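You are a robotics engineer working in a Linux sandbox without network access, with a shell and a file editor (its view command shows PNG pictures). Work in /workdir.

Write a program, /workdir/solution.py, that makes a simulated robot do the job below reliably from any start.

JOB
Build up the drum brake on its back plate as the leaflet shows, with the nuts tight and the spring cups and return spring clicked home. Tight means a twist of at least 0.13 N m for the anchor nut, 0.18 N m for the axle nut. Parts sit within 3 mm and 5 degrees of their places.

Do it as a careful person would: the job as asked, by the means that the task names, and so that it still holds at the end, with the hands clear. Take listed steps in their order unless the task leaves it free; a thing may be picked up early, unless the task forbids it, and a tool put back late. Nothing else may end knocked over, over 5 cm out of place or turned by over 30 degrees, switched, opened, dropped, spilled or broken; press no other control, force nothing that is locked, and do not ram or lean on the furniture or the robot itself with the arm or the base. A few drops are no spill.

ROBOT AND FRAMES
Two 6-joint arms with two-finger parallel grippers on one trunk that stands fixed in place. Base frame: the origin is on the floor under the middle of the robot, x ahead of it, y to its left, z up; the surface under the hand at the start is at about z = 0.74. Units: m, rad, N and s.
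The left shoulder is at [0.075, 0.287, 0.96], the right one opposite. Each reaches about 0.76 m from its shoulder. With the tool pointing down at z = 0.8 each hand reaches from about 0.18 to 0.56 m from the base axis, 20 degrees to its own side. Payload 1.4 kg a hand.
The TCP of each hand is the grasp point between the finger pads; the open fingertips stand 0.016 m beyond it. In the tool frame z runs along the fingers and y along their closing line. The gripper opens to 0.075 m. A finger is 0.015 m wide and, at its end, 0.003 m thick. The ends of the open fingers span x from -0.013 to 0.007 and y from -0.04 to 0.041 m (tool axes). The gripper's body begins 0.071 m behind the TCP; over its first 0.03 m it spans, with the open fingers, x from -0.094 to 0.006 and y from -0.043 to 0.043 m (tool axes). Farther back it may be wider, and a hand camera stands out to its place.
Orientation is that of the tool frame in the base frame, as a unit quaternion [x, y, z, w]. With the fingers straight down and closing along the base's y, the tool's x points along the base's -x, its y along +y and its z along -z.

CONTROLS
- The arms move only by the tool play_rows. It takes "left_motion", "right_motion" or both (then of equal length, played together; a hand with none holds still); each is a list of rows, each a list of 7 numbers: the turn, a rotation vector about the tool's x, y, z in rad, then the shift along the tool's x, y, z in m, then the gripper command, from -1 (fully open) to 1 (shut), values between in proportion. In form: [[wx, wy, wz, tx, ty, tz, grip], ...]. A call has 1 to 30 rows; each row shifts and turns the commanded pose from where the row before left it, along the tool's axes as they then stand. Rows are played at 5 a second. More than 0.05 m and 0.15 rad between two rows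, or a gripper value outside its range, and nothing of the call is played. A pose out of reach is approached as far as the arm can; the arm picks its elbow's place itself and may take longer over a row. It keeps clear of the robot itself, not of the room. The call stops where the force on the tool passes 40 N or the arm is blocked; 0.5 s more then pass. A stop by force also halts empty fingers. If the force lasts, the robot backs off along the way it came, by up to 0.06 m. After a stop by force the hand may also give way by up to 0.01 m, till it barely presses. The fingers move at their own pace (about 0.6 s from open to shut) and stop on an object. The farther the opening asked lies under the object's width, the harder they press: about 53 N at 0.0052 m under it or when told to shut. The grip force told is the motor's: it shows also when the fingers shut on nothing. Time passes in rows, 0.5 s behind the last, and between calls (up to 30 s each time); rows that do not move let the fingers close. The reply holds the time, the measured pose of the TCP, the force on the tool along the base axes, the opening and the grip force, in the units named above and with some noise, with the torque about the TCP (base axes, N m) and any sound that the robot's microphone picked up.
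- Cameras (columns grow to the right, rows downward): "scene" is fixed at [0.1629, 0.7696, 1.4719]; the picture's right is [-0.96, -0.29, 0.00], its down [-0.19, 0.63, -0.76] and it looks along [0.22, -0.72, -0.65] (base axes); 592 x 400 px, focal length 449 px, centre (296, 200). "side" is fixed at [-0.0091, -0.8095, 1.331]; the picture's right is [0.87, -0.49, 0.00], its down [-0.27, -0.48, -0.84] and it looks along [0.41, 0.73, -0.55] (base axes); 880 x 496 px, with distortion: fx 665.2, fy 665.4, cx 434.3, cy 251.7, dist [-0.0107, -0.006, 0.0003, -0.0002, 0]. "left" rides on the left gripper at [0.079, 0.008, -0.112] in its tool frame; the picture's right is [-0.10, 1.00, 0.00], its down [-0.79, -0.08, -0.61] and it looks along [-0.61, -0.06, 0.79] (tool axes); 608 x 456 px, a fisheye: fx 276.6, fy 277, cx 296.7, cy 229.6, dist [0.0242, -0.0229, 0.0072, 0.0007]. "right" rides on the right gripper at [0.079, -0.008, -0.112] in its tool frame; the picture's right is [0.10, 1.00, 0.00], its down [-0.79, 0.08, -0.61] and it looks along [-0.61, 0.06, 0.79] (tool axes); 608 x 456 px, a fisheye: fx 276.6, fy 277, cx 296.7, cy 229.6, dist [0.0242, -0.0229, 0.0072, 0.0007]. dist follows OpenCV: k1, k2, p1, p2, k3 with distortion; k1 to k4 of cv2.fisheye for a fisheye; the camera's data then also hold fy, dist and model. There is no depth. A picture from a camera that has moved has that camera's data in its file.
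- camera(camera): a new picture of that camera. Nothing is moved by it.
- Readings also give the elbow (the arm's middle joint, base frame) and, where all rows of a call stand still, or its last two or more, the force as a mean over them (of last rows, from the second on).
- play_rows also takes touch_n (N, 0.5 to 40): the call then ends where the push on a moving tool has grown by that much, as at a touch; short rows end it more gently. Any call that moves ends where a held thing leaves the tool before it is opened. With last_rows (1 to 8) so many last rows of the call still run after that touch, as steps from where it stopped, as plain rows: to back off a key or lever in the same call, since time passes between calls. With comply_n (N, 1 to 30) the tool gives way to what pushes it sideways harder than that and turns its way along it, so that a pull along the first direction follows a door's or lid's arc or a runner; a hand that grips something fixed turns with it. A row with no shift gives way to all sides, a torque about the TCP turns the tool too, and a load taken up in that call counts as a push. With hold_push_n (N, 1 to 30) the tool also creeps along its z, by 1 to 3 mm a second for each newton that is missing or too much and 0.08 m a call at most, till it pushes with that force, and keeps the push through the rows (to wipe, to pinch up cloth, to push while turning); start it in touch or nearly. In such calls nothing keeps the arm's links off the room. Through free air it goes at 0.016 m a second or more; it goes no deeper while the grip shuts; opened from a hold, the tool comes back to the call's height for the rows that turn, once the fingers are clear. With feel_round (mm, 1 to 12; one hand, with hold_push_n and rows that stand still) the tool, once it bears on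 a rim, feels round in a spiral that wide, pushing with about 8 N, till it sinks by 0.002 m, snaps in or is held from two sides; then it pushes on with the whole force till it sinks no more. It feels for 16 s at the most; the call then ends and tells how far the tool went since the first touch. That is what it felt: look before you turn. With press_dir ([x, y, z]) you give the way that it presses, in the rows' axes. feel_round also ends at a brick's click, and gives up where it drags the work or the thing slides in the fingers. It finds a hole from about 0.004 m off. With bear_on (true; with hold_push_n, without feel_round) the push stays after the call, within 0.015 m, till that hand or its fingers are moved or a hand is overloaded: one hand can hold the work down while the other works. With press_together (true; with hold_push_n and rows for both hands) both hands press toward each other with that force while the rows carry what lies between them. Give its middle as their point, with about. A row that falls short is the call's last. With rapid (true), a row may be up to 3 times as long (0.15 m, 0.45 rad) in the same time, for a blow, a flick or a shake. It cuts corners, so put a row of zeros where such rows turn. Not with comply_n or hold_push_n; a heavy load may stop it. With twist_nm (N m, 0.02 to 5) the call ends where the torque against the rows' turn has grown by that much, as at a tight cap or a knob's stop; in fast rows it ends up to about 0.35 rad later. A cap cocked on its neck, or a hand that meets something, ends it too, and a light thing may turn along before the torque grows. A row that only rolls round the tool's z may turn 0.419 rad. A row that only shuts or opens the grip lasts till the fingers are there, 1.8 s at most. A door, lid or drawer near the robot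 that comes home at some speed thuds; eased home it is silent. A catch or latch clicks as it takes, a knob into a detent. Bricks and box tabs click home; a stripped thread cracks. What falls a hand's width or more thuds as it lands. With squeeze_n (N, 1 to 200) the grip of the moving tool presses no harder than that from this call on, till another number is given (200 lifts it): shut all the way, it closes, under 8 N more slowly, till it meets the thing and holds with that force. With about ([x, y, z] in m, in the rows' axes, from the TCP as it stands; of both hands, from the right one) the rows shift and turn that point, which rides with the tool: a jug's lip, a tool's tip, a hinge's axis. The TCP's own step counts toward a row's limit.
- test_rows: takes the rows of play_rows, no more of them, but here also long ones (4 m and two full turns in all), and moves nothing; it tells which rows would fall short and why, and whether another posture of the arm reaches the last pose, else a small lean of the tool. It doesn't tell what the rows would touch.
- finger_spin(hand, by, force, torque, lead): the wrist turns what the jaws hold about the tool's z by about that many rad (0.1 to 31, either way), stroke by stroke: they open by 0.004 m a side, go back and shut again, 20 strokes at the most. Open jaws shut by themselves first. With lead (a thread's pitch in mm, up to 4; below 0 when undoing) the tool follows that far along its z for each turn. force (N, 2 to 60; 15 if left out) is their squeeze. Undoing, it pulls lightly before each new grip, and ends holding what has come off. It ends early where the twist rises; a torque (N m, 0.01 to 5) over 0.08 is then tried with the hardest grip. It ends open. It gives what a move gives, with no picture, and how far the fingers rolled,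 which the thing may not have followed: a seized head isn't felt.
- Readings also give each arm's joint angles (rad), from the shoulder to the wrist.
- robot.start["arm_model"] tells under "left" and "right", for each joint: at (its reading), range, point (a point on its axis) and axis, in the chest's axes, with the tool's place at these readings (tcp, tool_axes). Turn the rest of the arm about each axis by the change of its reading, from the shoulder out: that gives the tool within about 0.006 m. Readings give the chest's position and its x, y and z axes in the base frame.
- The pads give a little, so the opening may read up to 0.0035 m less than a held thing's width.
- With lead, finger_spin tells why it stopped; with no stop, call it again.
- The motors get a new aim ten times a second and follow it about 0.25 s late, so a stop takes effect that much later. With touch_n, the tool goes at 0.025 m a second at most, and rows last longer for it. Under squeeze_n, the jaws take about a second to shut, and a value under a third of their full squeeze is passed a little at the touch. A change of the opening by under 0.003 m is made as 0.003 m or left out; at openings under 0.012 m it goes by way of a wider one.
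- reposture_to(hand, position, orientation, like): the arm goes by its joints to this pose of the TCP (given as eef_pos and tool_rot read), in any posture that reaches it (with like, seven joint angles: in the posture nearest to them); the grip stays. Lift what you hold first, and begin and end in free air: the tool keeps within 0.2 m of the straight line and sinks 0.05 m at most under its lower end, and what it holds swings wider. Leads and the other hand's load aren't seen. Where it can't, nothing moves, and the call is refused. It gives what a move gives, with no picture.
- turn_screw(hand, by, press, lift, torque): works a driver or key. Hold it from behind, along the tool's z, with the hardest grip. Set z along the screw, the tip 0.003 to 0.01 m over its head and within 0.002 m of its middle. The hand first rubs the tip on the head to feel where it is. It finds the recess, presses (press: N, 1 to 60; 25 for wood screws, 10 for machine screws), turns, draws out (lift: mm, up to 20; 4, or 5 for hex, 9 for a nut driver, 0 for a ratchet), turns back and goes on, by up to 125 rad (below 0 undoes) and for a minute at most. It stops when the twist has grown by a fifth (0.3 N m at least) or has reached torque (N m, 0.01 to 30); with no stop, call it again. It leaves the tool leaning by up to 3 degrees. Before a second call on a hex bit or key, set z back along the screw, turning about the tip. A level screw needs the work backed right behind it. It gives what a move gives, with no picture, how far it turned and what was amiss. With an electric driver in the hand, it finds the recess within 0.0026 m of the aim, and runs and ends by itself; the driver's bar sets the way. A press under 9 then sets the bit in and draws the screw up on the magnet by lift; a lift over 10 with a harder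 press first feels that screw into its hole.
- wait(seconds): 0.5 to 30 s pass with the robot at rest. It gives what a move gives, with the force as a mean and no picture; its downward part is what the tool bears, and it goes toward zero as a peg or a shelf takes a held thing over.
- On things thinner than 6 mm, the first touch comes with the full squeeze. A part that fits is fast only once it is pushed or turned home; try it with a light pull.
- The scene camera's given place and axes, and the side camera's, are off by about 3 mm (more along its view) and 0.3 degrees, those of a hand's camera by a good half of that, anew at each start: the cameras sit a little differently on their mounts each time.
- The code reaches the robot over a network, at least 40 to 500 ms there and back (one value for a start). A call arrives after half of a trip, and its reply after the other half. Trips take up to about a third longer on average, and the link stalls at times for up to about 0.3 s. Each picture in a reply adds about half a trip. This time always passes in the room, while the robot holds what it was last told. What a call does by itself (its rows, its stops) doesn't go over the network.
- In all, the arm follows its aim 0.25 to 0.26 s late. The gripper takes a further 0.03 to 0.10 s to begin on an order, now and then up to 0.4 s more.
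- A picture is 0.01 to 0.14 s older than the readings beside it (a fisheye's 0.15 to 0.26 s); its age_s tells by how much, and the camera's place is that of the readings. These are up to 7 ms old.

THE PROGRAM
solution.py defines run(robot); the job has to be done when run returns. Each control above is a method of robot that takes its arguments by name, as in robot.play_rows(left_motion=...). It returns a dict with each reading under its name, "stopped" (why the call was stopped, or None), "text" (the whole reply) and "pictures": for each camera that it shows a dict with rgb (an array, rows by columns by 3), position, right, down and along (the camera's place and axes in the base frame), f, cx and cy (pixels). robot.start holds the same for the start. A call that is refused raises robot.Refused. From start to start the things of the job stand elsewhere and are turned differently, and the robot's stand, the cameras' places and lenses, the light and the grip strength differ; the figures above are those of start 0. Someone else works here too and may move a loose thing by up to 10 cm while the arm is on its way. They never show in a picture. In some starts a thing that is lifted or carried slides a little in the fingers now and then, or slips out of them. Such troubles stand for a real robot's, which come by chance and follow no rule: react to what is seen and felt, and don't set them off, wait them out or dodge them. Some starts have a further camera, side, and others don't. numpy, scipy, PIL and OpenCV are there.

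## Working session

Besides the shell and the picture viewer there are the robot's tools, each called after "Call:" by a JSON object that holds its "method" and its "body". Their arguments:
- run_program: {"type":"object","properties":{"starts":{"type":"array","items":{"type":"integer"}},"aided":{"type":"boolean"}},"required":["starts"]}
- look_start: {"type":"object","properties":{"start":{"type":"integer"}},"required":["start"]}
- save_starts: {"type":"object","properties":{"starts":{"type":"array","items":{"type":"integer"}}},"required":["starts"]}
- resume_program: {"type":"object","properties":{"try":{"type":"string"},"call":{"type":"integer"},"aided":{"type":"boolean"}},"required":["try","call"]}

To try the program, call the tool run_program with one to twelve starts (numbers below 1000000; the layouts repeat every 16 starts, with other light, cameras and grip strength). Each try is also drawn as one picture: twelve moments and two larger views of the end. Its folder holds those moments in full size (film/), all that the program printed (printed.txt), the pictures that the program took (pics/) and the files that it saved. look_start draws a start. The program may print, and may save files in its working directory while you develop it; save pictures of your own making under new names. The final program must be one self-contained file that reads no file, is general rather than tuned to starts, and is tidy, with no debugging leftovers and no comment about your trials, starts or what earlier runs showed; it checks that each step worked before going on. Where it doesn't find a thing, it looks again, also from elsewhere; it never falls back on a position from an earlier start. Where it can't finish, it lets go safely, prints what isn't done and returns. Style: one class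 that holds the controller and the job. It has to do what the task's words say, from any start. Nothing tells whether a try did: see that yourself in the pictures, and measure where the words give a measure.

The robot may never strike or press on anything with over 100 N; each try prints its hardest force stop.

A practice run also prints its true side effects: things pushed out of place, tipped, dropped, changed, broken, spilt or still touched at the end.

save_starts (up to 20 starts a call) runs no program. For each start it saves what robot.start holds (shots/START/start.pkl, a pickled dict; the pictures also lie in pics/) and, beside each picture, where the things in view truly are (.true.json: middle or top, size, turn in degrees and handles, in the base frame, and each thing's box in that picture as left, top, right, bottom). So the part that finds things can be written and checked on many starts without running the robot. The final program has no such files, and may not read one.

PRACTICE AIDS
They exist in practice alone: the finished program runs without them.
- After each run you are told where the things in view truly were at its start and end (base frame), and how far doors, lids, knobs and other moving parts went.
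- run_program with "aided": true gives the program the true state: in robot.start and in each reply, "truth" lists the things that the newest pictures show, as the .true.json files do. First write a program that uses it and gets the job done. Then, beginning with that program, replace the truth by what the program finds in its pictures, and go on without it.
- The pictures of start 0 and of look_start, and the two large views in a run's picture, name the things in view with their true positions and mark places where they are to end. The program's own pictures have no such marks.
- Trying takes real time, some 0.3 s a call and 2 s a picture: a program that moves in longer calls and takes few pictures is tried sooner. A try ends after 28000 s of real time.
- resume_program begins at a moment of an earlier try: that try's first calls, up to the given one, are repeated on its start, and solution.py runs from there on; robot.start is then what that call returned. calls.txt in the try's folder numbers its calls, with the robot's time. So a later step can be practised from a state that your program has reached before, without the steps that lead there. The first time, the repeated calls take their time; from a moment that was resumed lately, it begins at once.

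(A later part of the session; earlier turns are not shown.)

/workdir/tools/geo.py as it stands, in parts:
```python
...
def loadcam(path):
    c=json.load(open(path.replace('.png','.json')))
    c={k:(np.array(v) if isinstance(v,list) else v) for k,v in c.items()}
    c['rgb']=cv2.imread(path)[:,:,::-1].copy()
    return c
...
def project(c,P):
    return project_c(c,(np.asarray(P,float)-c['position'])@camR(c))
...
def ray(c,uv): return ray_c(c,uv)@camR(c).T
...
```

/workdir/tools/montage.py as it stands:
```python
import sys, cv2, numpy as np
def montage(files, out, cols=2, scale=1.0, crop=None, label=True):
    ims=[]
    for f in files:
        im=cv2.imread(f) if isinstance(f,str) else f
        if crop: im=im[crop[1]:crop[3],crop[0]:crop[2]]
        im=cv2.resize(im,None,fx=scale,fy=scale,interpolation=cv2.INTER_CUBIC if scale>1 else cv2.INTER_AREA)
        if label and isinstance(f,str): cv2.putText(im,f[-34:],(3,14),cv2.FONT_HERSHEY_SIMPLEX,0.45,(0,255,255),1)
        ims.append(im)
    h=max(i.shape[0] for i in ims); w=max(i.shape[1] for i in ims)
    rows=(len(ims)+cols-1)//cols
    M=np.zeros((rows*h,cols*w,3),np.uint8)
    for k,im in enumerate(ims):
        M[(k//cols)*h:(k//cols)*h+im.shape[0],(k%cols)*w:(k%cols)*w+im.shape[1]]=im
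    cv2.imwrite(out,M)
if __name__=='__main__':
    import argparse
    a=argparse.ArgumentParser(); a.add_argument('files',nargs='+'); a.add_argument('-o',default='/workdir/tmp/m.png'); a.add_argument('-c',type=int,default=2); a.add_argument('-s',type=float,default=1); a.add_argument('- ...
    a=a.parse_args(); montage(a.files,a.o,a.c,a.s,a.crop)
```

```bash
cd /workdir; grep -v "^{" runs/004_start0/printed.txt; ls runs/004_start0/pics/*.png | wc -l; python3 tools/montage.py $(ls runs/004_start0/pics/*_left.png | sed -n 2,10p) -c 3 -o tmp/m.png
```

```text
left t 2.5 cmd [0.5  0.2  1.03] err mm [-6.4  0.9 -0.6] deg [-0.1647  1.6971  1.389 ] F [1.6, -0.1, 1.5] None []
left t 5.3 cmd [0.7155 0.155  1.0111] err mm [-8.532  -7.1627  1.6199] deg [-0.7557  0.8721 -0.5774] F [-4.3, 1.6, -1.5] None []
left t 7.4 cmd [0.6755 0.1577 0.9418] err mm [ -0.132   -2.3827 -17.7001] deg [-0.1677  2.1892 -0.3633] F [4.5, -0.7, 0.1] None []
left t 9.6 cmd [0.638  0.1602 0.8769] err mm [  0.268    3.4673 -13.9501] deg [0.0852 1.9864 0.0826] F [3.1, -1.2, -0.3] None []
left t 11.8 cmd [0.6329 0.0852 0.8769] err mm [-1.26   -0.536   8.8082] deg [ 0.2011 -0.8141 -0.8763] F [-2.7, 0.8, 0.9] None []
left t 14.0 cmd [0.6704 0.0827 0.9418] err mm [-2.76   -4.686  10.3582] deg [ 0.0049 -1.2212 -0.1754] F [-3.9, 1.1, -0.7] None []
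left t 16.1 cmd [0.7104 0.08   1.0111] err mm [ 2.64   -5.166  30.2782] deg [-1.3704 -3.4962  0.3488] F [0.1, -1.0, 0.9] None []
skip left 0.0 0.05
left t 18.5 cmd [0.6652 0.0077 0.9419] err mm [ 0.612   0.0107 -5.9835] deg [ 1.0918  1.0641 -0.8865] F [2.4, -0.9, 0.4] None []
left t 20.7 cmd [0.6352 0.0097 0.8899] err mm [  1.212    1.4707 -20.2235] deg [ 1.7676  2.1231 -0.609 ] F [3.6, -2.5, -1.3] None []
left t 22.9 cmd [0.6152 0.0097 1.0299] err mm [  6.212   -1.1293 -19.3235] deg [ 0.7235  0.4084 -0.5638] F [-0.6, 0.6, -1.0] None []
left t 25.3 cmd [0.5  0.2  1.03] err mm [10.3 -3.8  1.1] deg [-0.4162 -1.4255  1.7019] F [1.6, -0.2, 1.3] None []
left t 28.0 cmd [0.3  0.3  0.97] err mm [ 5.9 -0.7 -0.4] deg [ 0.5729 -0.3438  0.5729] F [2.1, 0.6, 1.3] None []
left t 31.0 cmd [0.28 0.18 0.83] err mm [ 3.3 -0.4  5. ] deg [-0.5243 -0.133  -0.5132] F [0.3, 1.1, 0.8] None []
left t 33.6 cmd [0.28 0.31 0.83] err mm [ 1.3  1.2 -0.9] deg [0.6039 0.9043 0.8666] F [1.8, -0.1, -0.3] None []
left t 36.0 cmd [0.4  0.31 0.83] err mm [-1.3  3.6  2.1] deg [ 0.5703 -0.7149  0.0572] F [-3.1, -0.5, 0.4] None []
left t 38.5 cmd [0.42 0.18 0.83] err mm [-1.5 -0.3  3.4] deg [-0.707  -0.4868 -0.9928] F [-2.8, 1.0, 0.7] None []
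left t 40.7 cmd [0.5  0.18 0.83] err mm [-1.3 -4.2  5.3] deg [-0.502  -0.8288  0.4104] F [-3.1, 0.9, -0.3] None []
left t 43.3 cmd [0.5  0.31 0.83] err mm [ -2.8  -0.8 -10.2] deg [0.6043 1.7033 0.8671] F [2.9, -0.8, 0.3] None []
left t 46.7 cmd [0.3  0.3  0.97] err mm [ 7.4  4.  -1.6] deg [ 0.4583 -1.0313  0.4583] F [1.0, -0.3, 1.1] None []
right t 49.1 cmd [ 0.5  -0.2   1.03] err mm [-8.4  5.1 -8.2] deg [0.7278 3.3073 0.1357] F [2.2, 1.0, 1.0] None []
right t 51.6 cmd [ 0.6948 -0.145   1.0112] err mm [-5.044   0.5241  1.7531] deg [0.744  0.7247 0.2642] F [-2.4, 0.0, -1.3] None []
right t 53.8 cmd [ 0.6548 -0.1423  0.942 ] err mm [ -0.944   -1.3959 -17.2669] deg [-0.506   2.2618  0.3747] F [2.3, 0.8, -0.4] None []
right t 56.0 cmd [ 0.6173 -0.1398  0.877 ] err mm [ -0.144   -2.1459 -10.3169] deg [-0.905   1.7042  0.537 ] F [3.3, 0.2, -0.5] None []
right t 58.2 cmd [ 0.6225 -0.0648  0.877 ] err mm [-1.816   0.9574  8.7248] deg [ 0.2514 -0.912   0.9361] F [-2.7, -2.2, 0.2] None []
right t 60.4 cmd [ 0.66   -0.0673  0.9419] err mm [-1.816   0.3074 11.8748] deg [ 0.5589 -1.5895 -0.6234] F [-3.3, -1.0, -0.5] None []
right t 62.5 cmd [ 0.7    -0.07    1.0112] err mm [-1.016   1.1274 13.8948] deg [ 0.9417 -1.5072 -0.7892] F [-4.8, -1.8, -0.8] None []
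skip right 0.0 0.05
right t 64.9 cmd [0.6652 0.0077 0.9419] err mm [-0.088   0.6107  7.6165] deg [-0.1303  0.024   0.9397] F [2.0, 0.7, 0.7] None []
right t 67.1 cmd [0.6352 0.0097 0.8899] err mm [ -1.188   -2.2293 -23.2235] deg [-1.7768  2.2444  0.6413] F [3.5, 2.2, -0.6] None []
right t 69.3 cmd [0.6152 0.0097 1.0299] err mm [  8.212    2.8707 -16.6235] deg [-0.1015  0.023   0.685 ] F [0.5, 0.3, -0.5] None []
right t 71.8 cmd [ 0.5  -0.2   1.03] err mm [8.7 3.5 3. ] deg [ 0.2213 -1.3924 -1.2924] F [1.7, 0.7, 0.7] None []
right t 74.5 cmd [ 0.3  -0.3   0.97] err mm [ 7.4  2.  -1.2] deg [-0.8021 -0.4584 -0.4584] F [0.1, 1.2, 0.2] None []
right t 77.3 cmd [ 0.28 -0.22  0.83] err mm [4.7 0.  5.9] deg [ 0.6266 -0.4749  0.6385] F [0.2, -0.5, 1.1] None []
right t 79.9 cmd [ 0.28 -0.35  0.83] err mm [-2.3 -0.2  0.6] deg [-0.5242  0.7903 -0.5131] F [0.3, -0.1, -0.1] None []
right t 82.3 cmd [ 0.4  -0.35  0.83] err mm [-0.5 -3.7  4.8] deg [-0.3992 -1.1706  0.5357] F [-1.9, -0.6, 0.1] None []
right t 84.9 cmd [ 0.42 -0.22  0.83] err mm [-2.  -0.6  2.6] deg [ 0.6954 -0.7148  1.1066] F [-2.3, -1.1, -1.3] None []
right t 87.0 cmd [ 0.5  -0.22  0.83] err mm [-0.6  5.4  5.2] deg [ 0.6955 -1.1706 -0.0454] F [-3.6, -0.9, -0.9] None []
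right t 89.6 cmd [ 0.5  -0.35  0.83] err mm [ 2.1 -2.9  3.9] deg [-0.7298 -0.6008 -0.7645] F [-2.7, 0.0, 0.7] None []
right t 93.0 cmd [ 0.3  -0.3   0.97] err mm [ 5.3 -1.  -2.2] deg [ 0.4584 -0.6875  0.4584] F [1.4, -0.8, 0.6] None []
34
```

View /workdir/tmp/m.png

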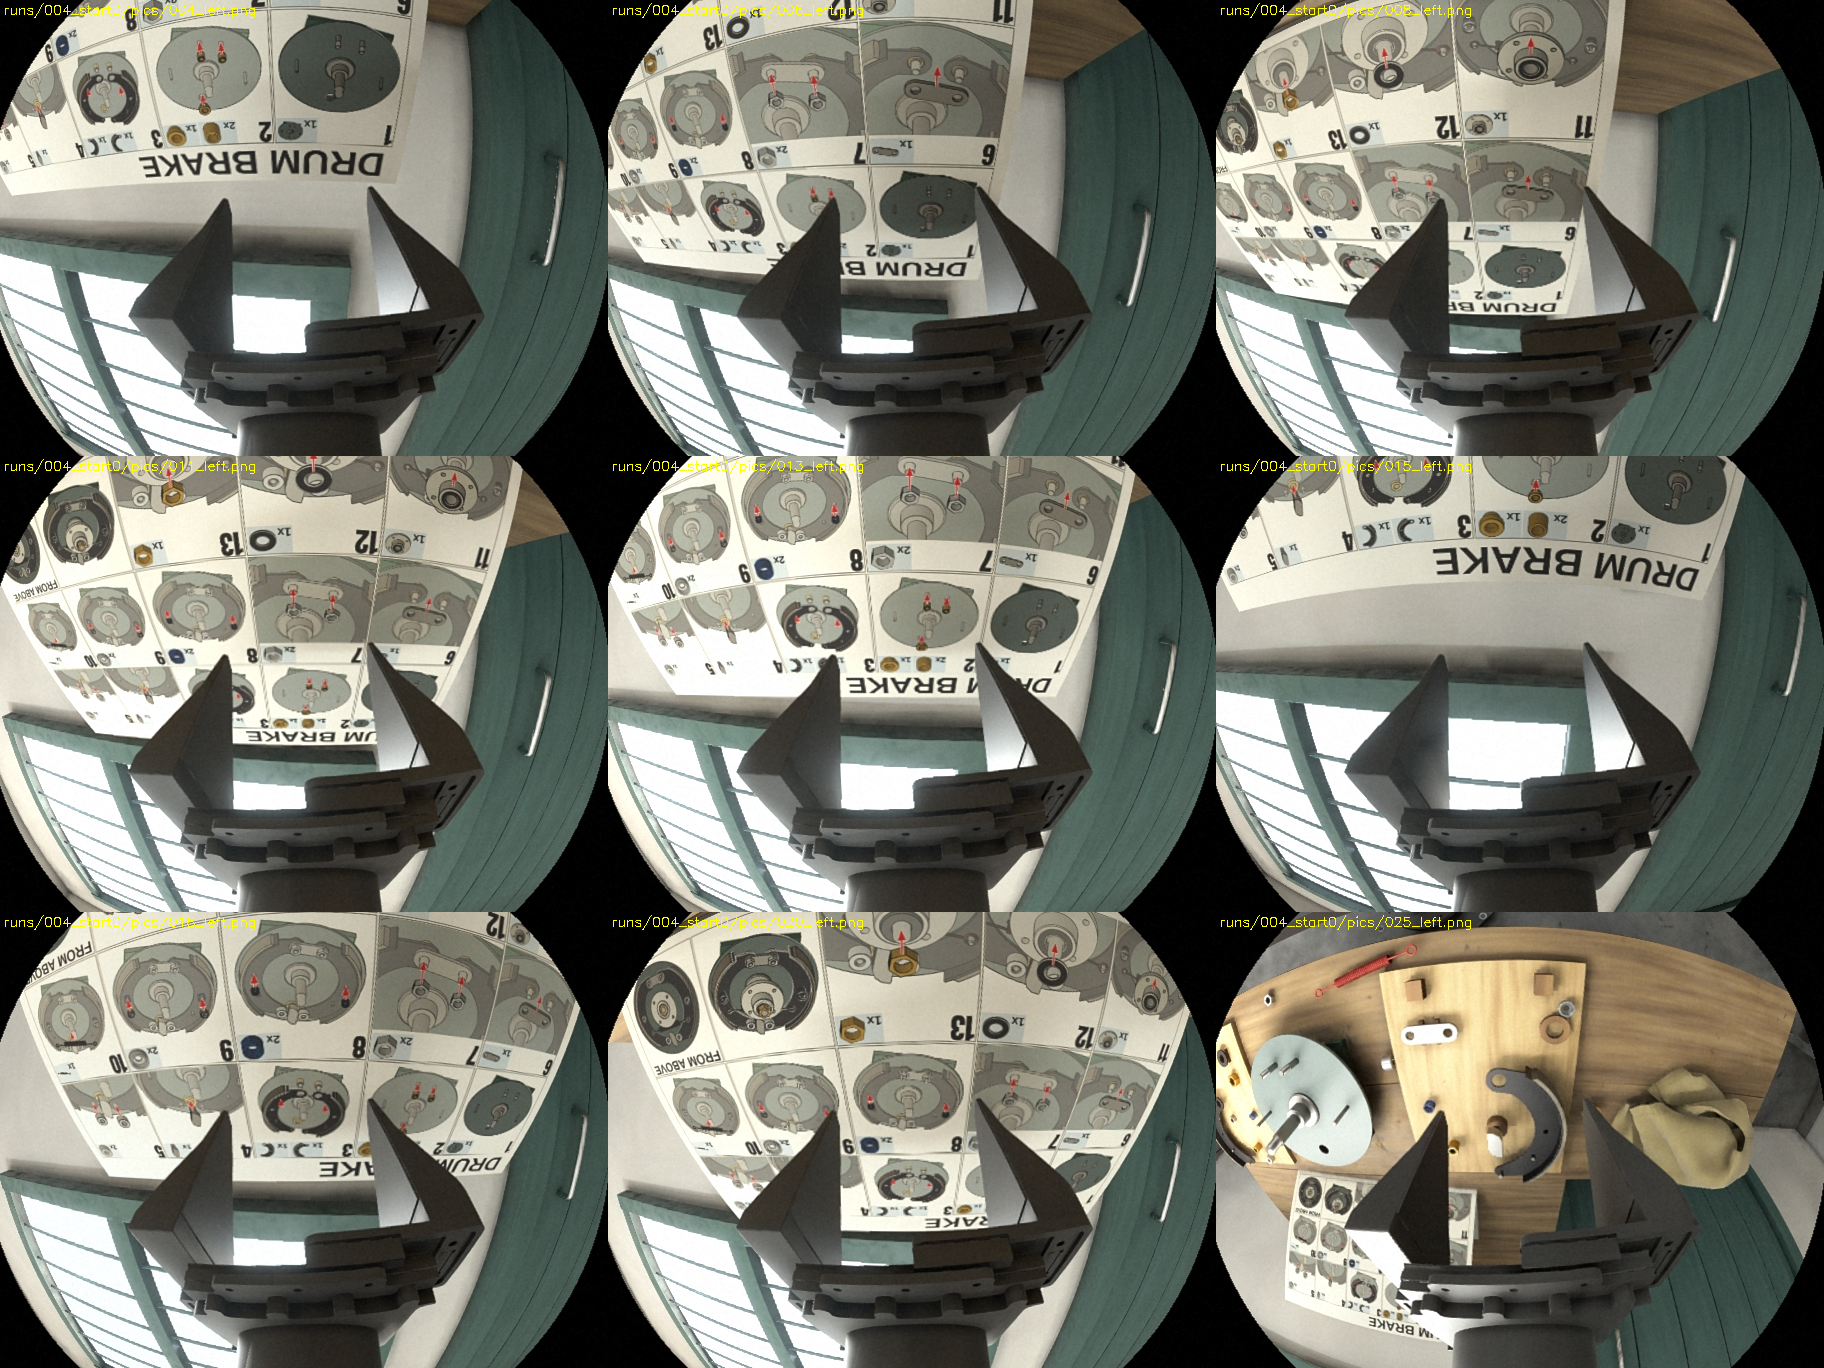

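```bash
cd /workdir; cat > tmp/leaf.py <<'E'
import sys; sys.path.insert(0,'/workdir/tools')
from geo import *
import glob
n=np.array([0.866,-0.06,-0.5]); up=np.array([0.5,-0.034,0.866]); lat=np.cross(up,n)
c0=np.array([0.69,0.006,0.885])
def rect(f,w=0.22,h=0.13,res=0.00025):
    c=loadcam(f); d=ray(c,(300,95)); P=c['position']+d*((c0-c['position'])@n/(d@n))
    a,b=np.meshgrid(np.arange(-w/2,w/2,res),np.arange(-h/2,h/2,res))
    uv=project(c,P-a[...,None]*lat-b[...,None]*up).astype(np.float32)
    im=cv2.remap(c['rgb'],uv[...,0],uv[...,1],cv2.INTER_LANCZOS4)[:,:,::-1]
    return cv2.addWeighted(im,1.6,cv2.GaussianBlur(im,(0,0),2.5),-0.6,0)
from montage import montage
d='/workdir/runs/004_start0/pics/'
montage([rect(d+f+'.png') for f in ('004_left','006_left','008_left','013_left','018_left','020_left')],'/workdir/tmp/m.png',2)
R=sorted(glob.glob(d+'*_right.png'))[1:9]; print(R)
montage([rect(f) for f in [R[i] for i in (0,1,2,3,4,5)]],'/workdir/tmp/m2.png',2)
E
python3 tmp/leaf.py
```

```text
['/workdir/runs/004_start0/pics/045_right.png', '/workdir/runs/004_start0/pics/047_right.png', '/workdir/runs/004_start0/pics/050_right.png', '/workdir/runs/004_start0/pics/052_right.png', '/workdir/runs/004_start0/pics/055_right.png', '/workdir/runs/004_start0/pics/057_right.png', '/workdir/runs/004_start0/pics/059_right.png', '/workdir/runs/004_start0/pics/062_right.png']
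```

View /workdir/tmp/m.png

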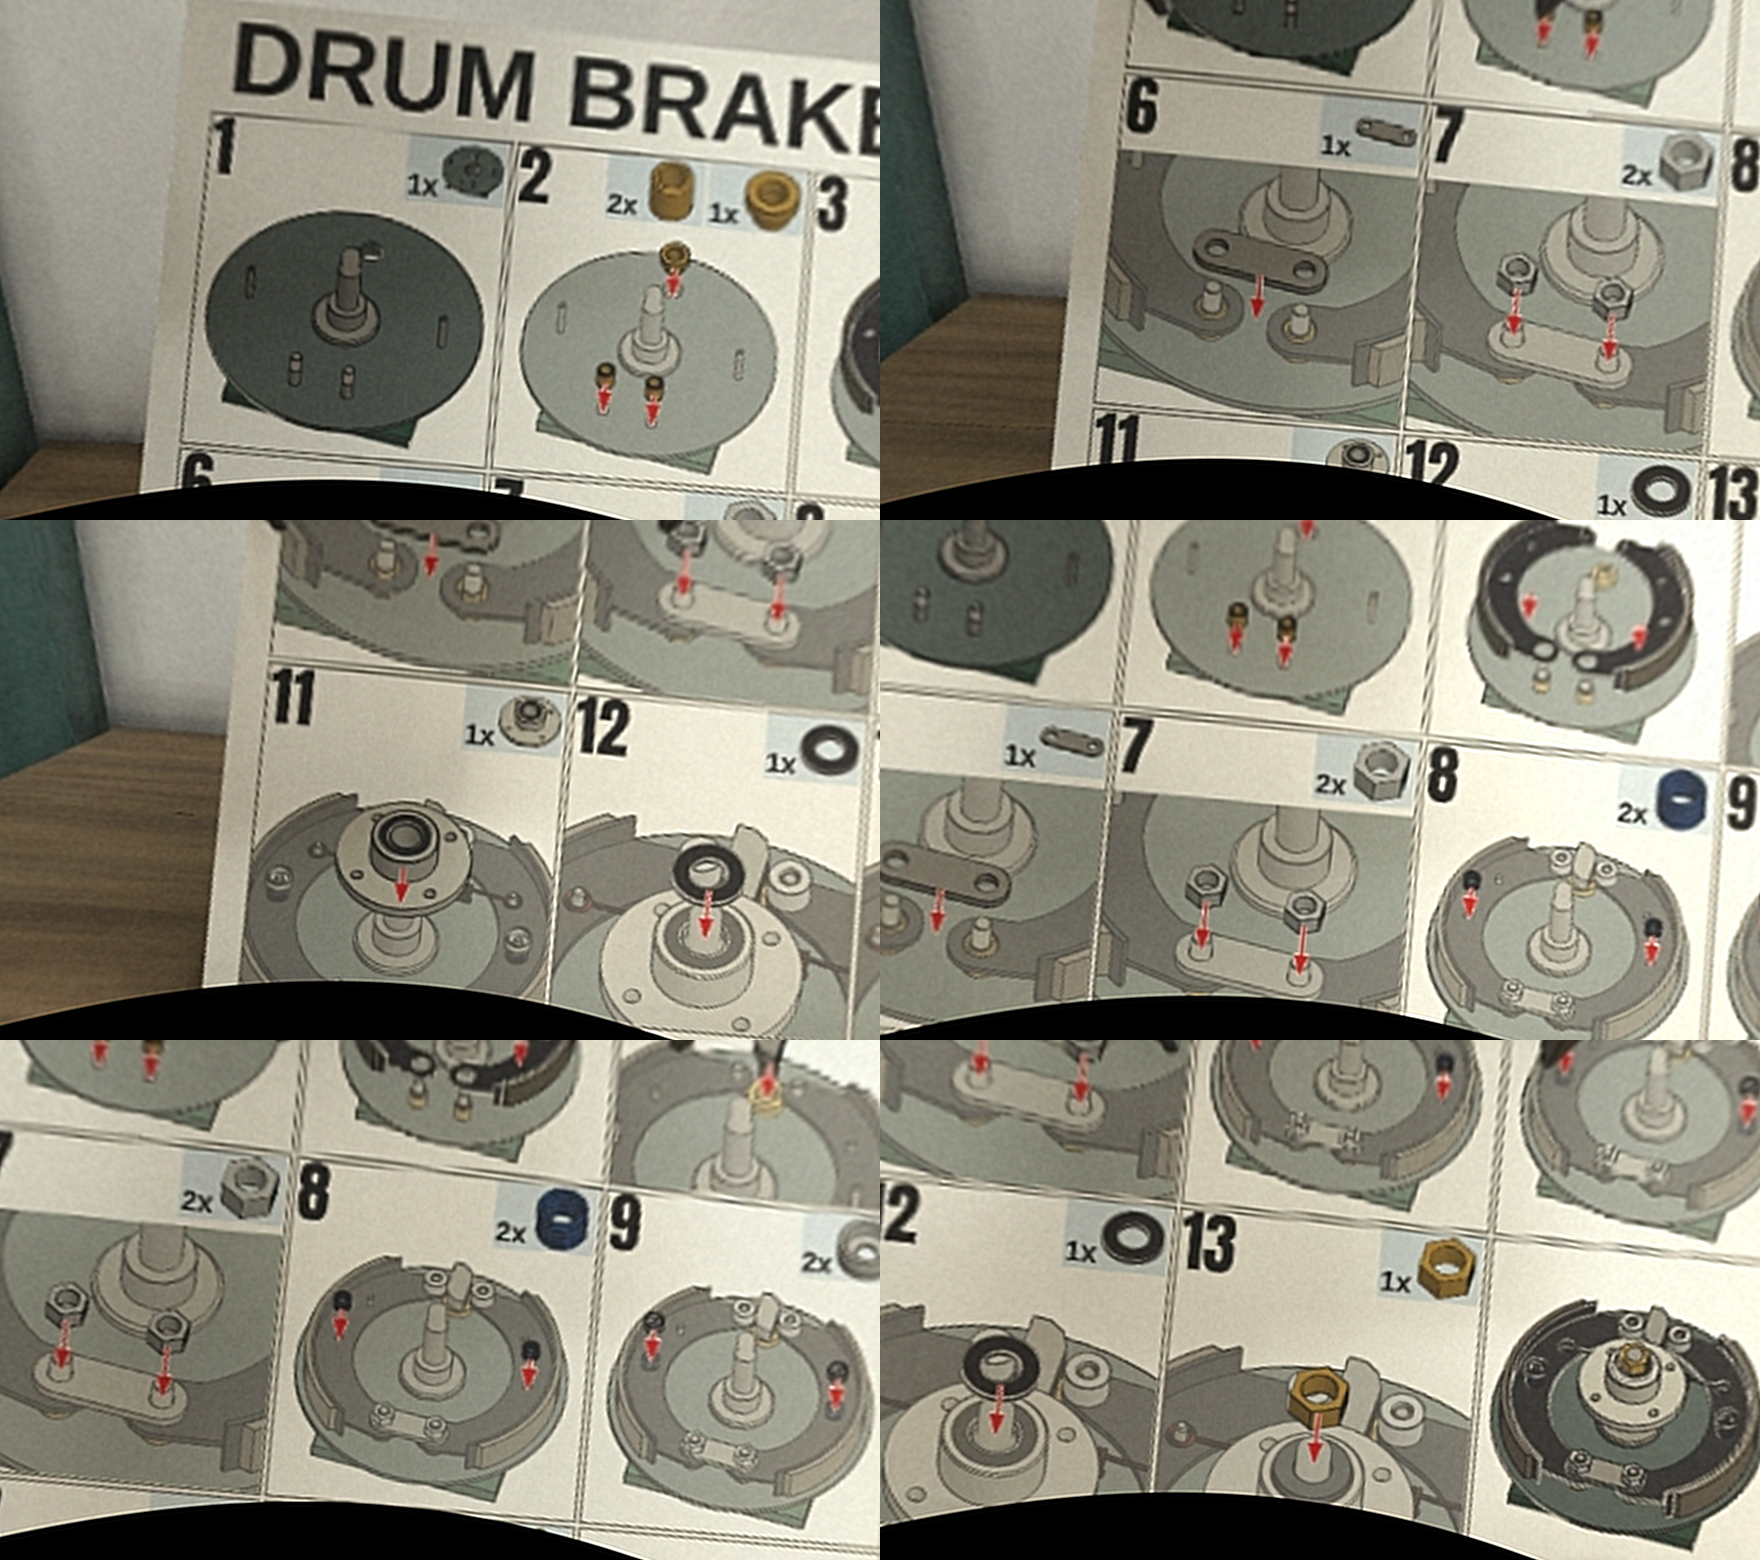

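View /workdir/tmp/m2.png

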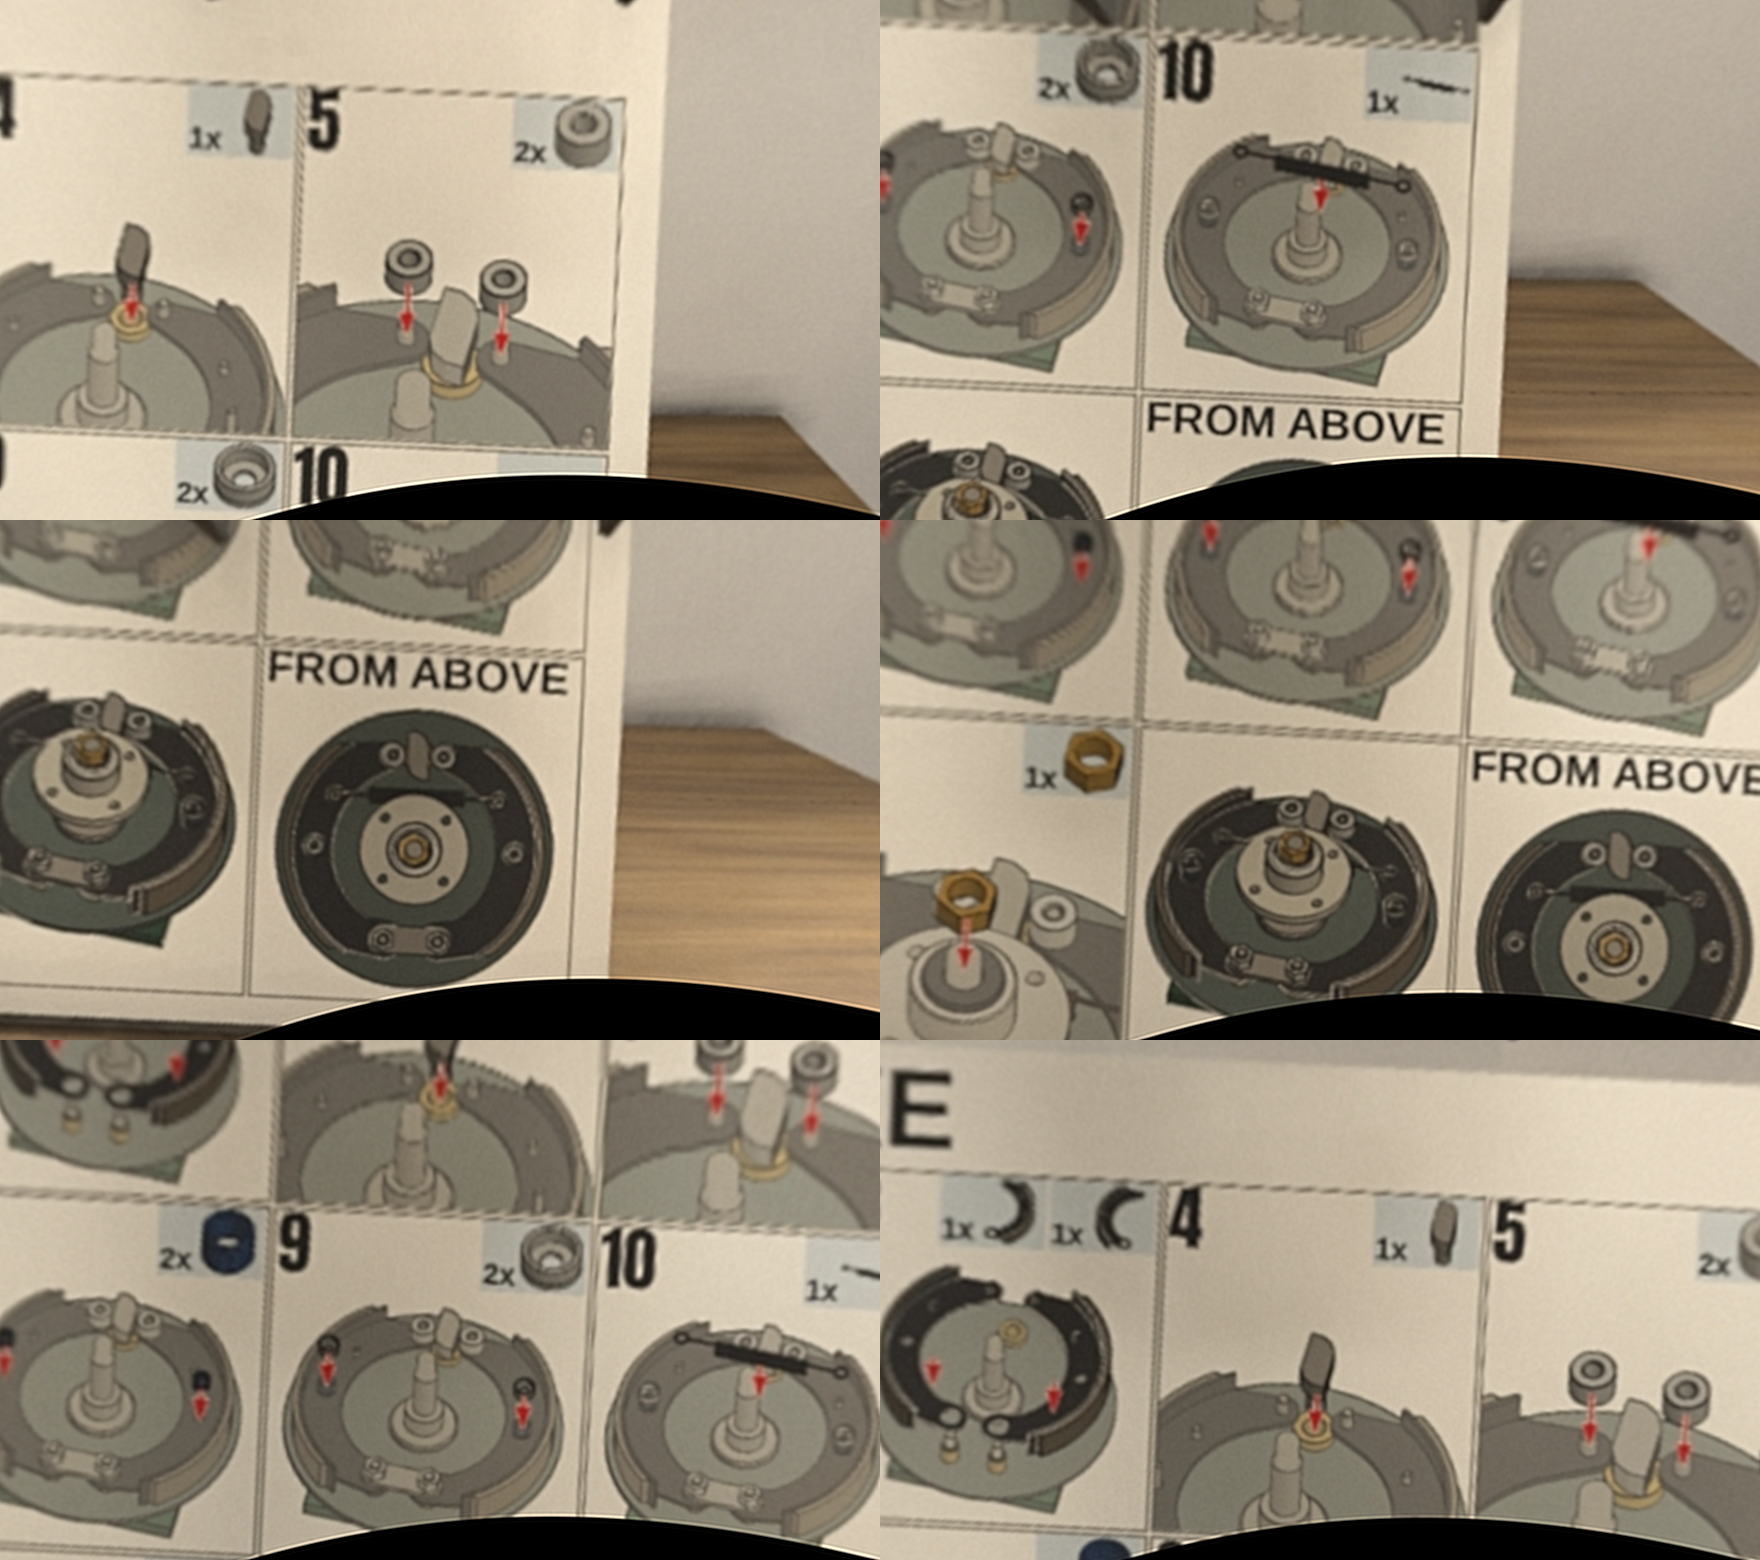

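```bash
cd /workdir; python3 tools/montage.py $(ls runs/004_start0/pics/*_left.png | sed -n 11,16p) -c 2 -s 1.5 --crop 0 0 608 340 -o tmp/m.png; python3 tools/montage.py $(ls runs/004_start0/pics/*_right.png | sed -n 11,16p) -c 2 -s 1.5 --crop 0 0 608 340 -o tmp/m2.png; ls -la --time-style=full-iso runs/004_start0 runs/004_start0/pics | head -30; ls -la --time-style=full-iso solution.py
```

```text
runs/004_start0:
total 1716
drwxr-xr-x 4 agent agent    4096 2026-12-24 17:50:27.684697969 +0000 .
drwxr-xr-x 5 agent agent    4096 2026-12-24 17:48:35.928693885 +0000 ..
-rw-r--r-- 1 agent agent    1254 1970-01-01 00:00:00.000000000 +0000 calls.txt
drwxr-xr-x 2 agent agent    4096 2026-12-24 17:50:27.672697969 +0000 film
-rw-r--r-- 1 agent agent 1724317 1970-01-01 00:00:00.000000000 +0000 film.png
drwxr-xr-x 2 agent agent    4096 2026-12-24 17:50:14.643917791 +0000 pics
-rw-r--r-- 1 agent agent    7048 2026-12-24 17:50:16.504697561 +0000 printed.txt
-rw-r--r-- 1 agent agent    3960 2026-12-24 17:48:35.932912194 +0000 solution.py

runs/004_start0/pics:
total 13728
drwxr-xr-x 2 agent agent   4096 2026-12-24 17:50:14.643917791 +0000 .
drwxr-xr-x 4 agent agent   4096 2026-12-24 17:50:27.684697969 +0000 ..
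-rw-r--r-- 1 agent agent    274 1970-01-01 00:00:00.000000000 +0000 000_left.json
-rw-r--r-- 1 agent agent 430077 1970-01-01 00:00:00.000000000 +0000 000_left.png
-rw-r--r-- 1 agent agent    274 1970-01-01 00:00:00.000000000 +0000 000_right.json
-rw-r--r-- 1 agent agent 365975 1970-01-01 00:00:00.000000000 +0000 000_right.png
-rw-r--r-- 1 agent agent    199 1970-01-01 00:00:00.000000000 +0000 000_scene.json
-rw-r--r-- 1 agent agent 374597 1970-01-01 00:00:00.000000000 +0000 000_scene.png
-rw-r--r-- 1 agent agent    278 1970-01-01 00:00:00.000000000 +0000 000_side.json
-rw-r--r-- 1 agent agent 719904 1970-01-01 00:00:00.000000000 +0000 000_side.png
-rw-r--r-- 1 agent agent    274 1970-01-01 00:00:00.000000000 +0000 004_left.json
-rw-r--r-- 1 agent agent 422078 1970-01-01 00:00:00.000000000 +0000 004_left.png
-rw-r--r-- 1 agent agent    271 1970-01-01 00:00:00.000000000 +0000 006_left.json
-rw-r--r-- 1 agent agent 435817 1970-01-01 00:00:00.000000000 +0000 006_left.png
-rw-r--r-- 1 agent agent    273 1970-01-01 00:00:00.000000000 +0000 008_left.json
-rw-r--r-- 1 agent agent 444024 1970-01-01 00:00:00.000000000 +0000 008_left.png
-rw-r--r-- 1 agent agent    275 1970-01-01 00:00:00.000000000 +0000 011_left.json
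-rw-r--r-- 1 agent agent 3960 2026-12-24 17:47:52.881576700 +0000 solution.py
```

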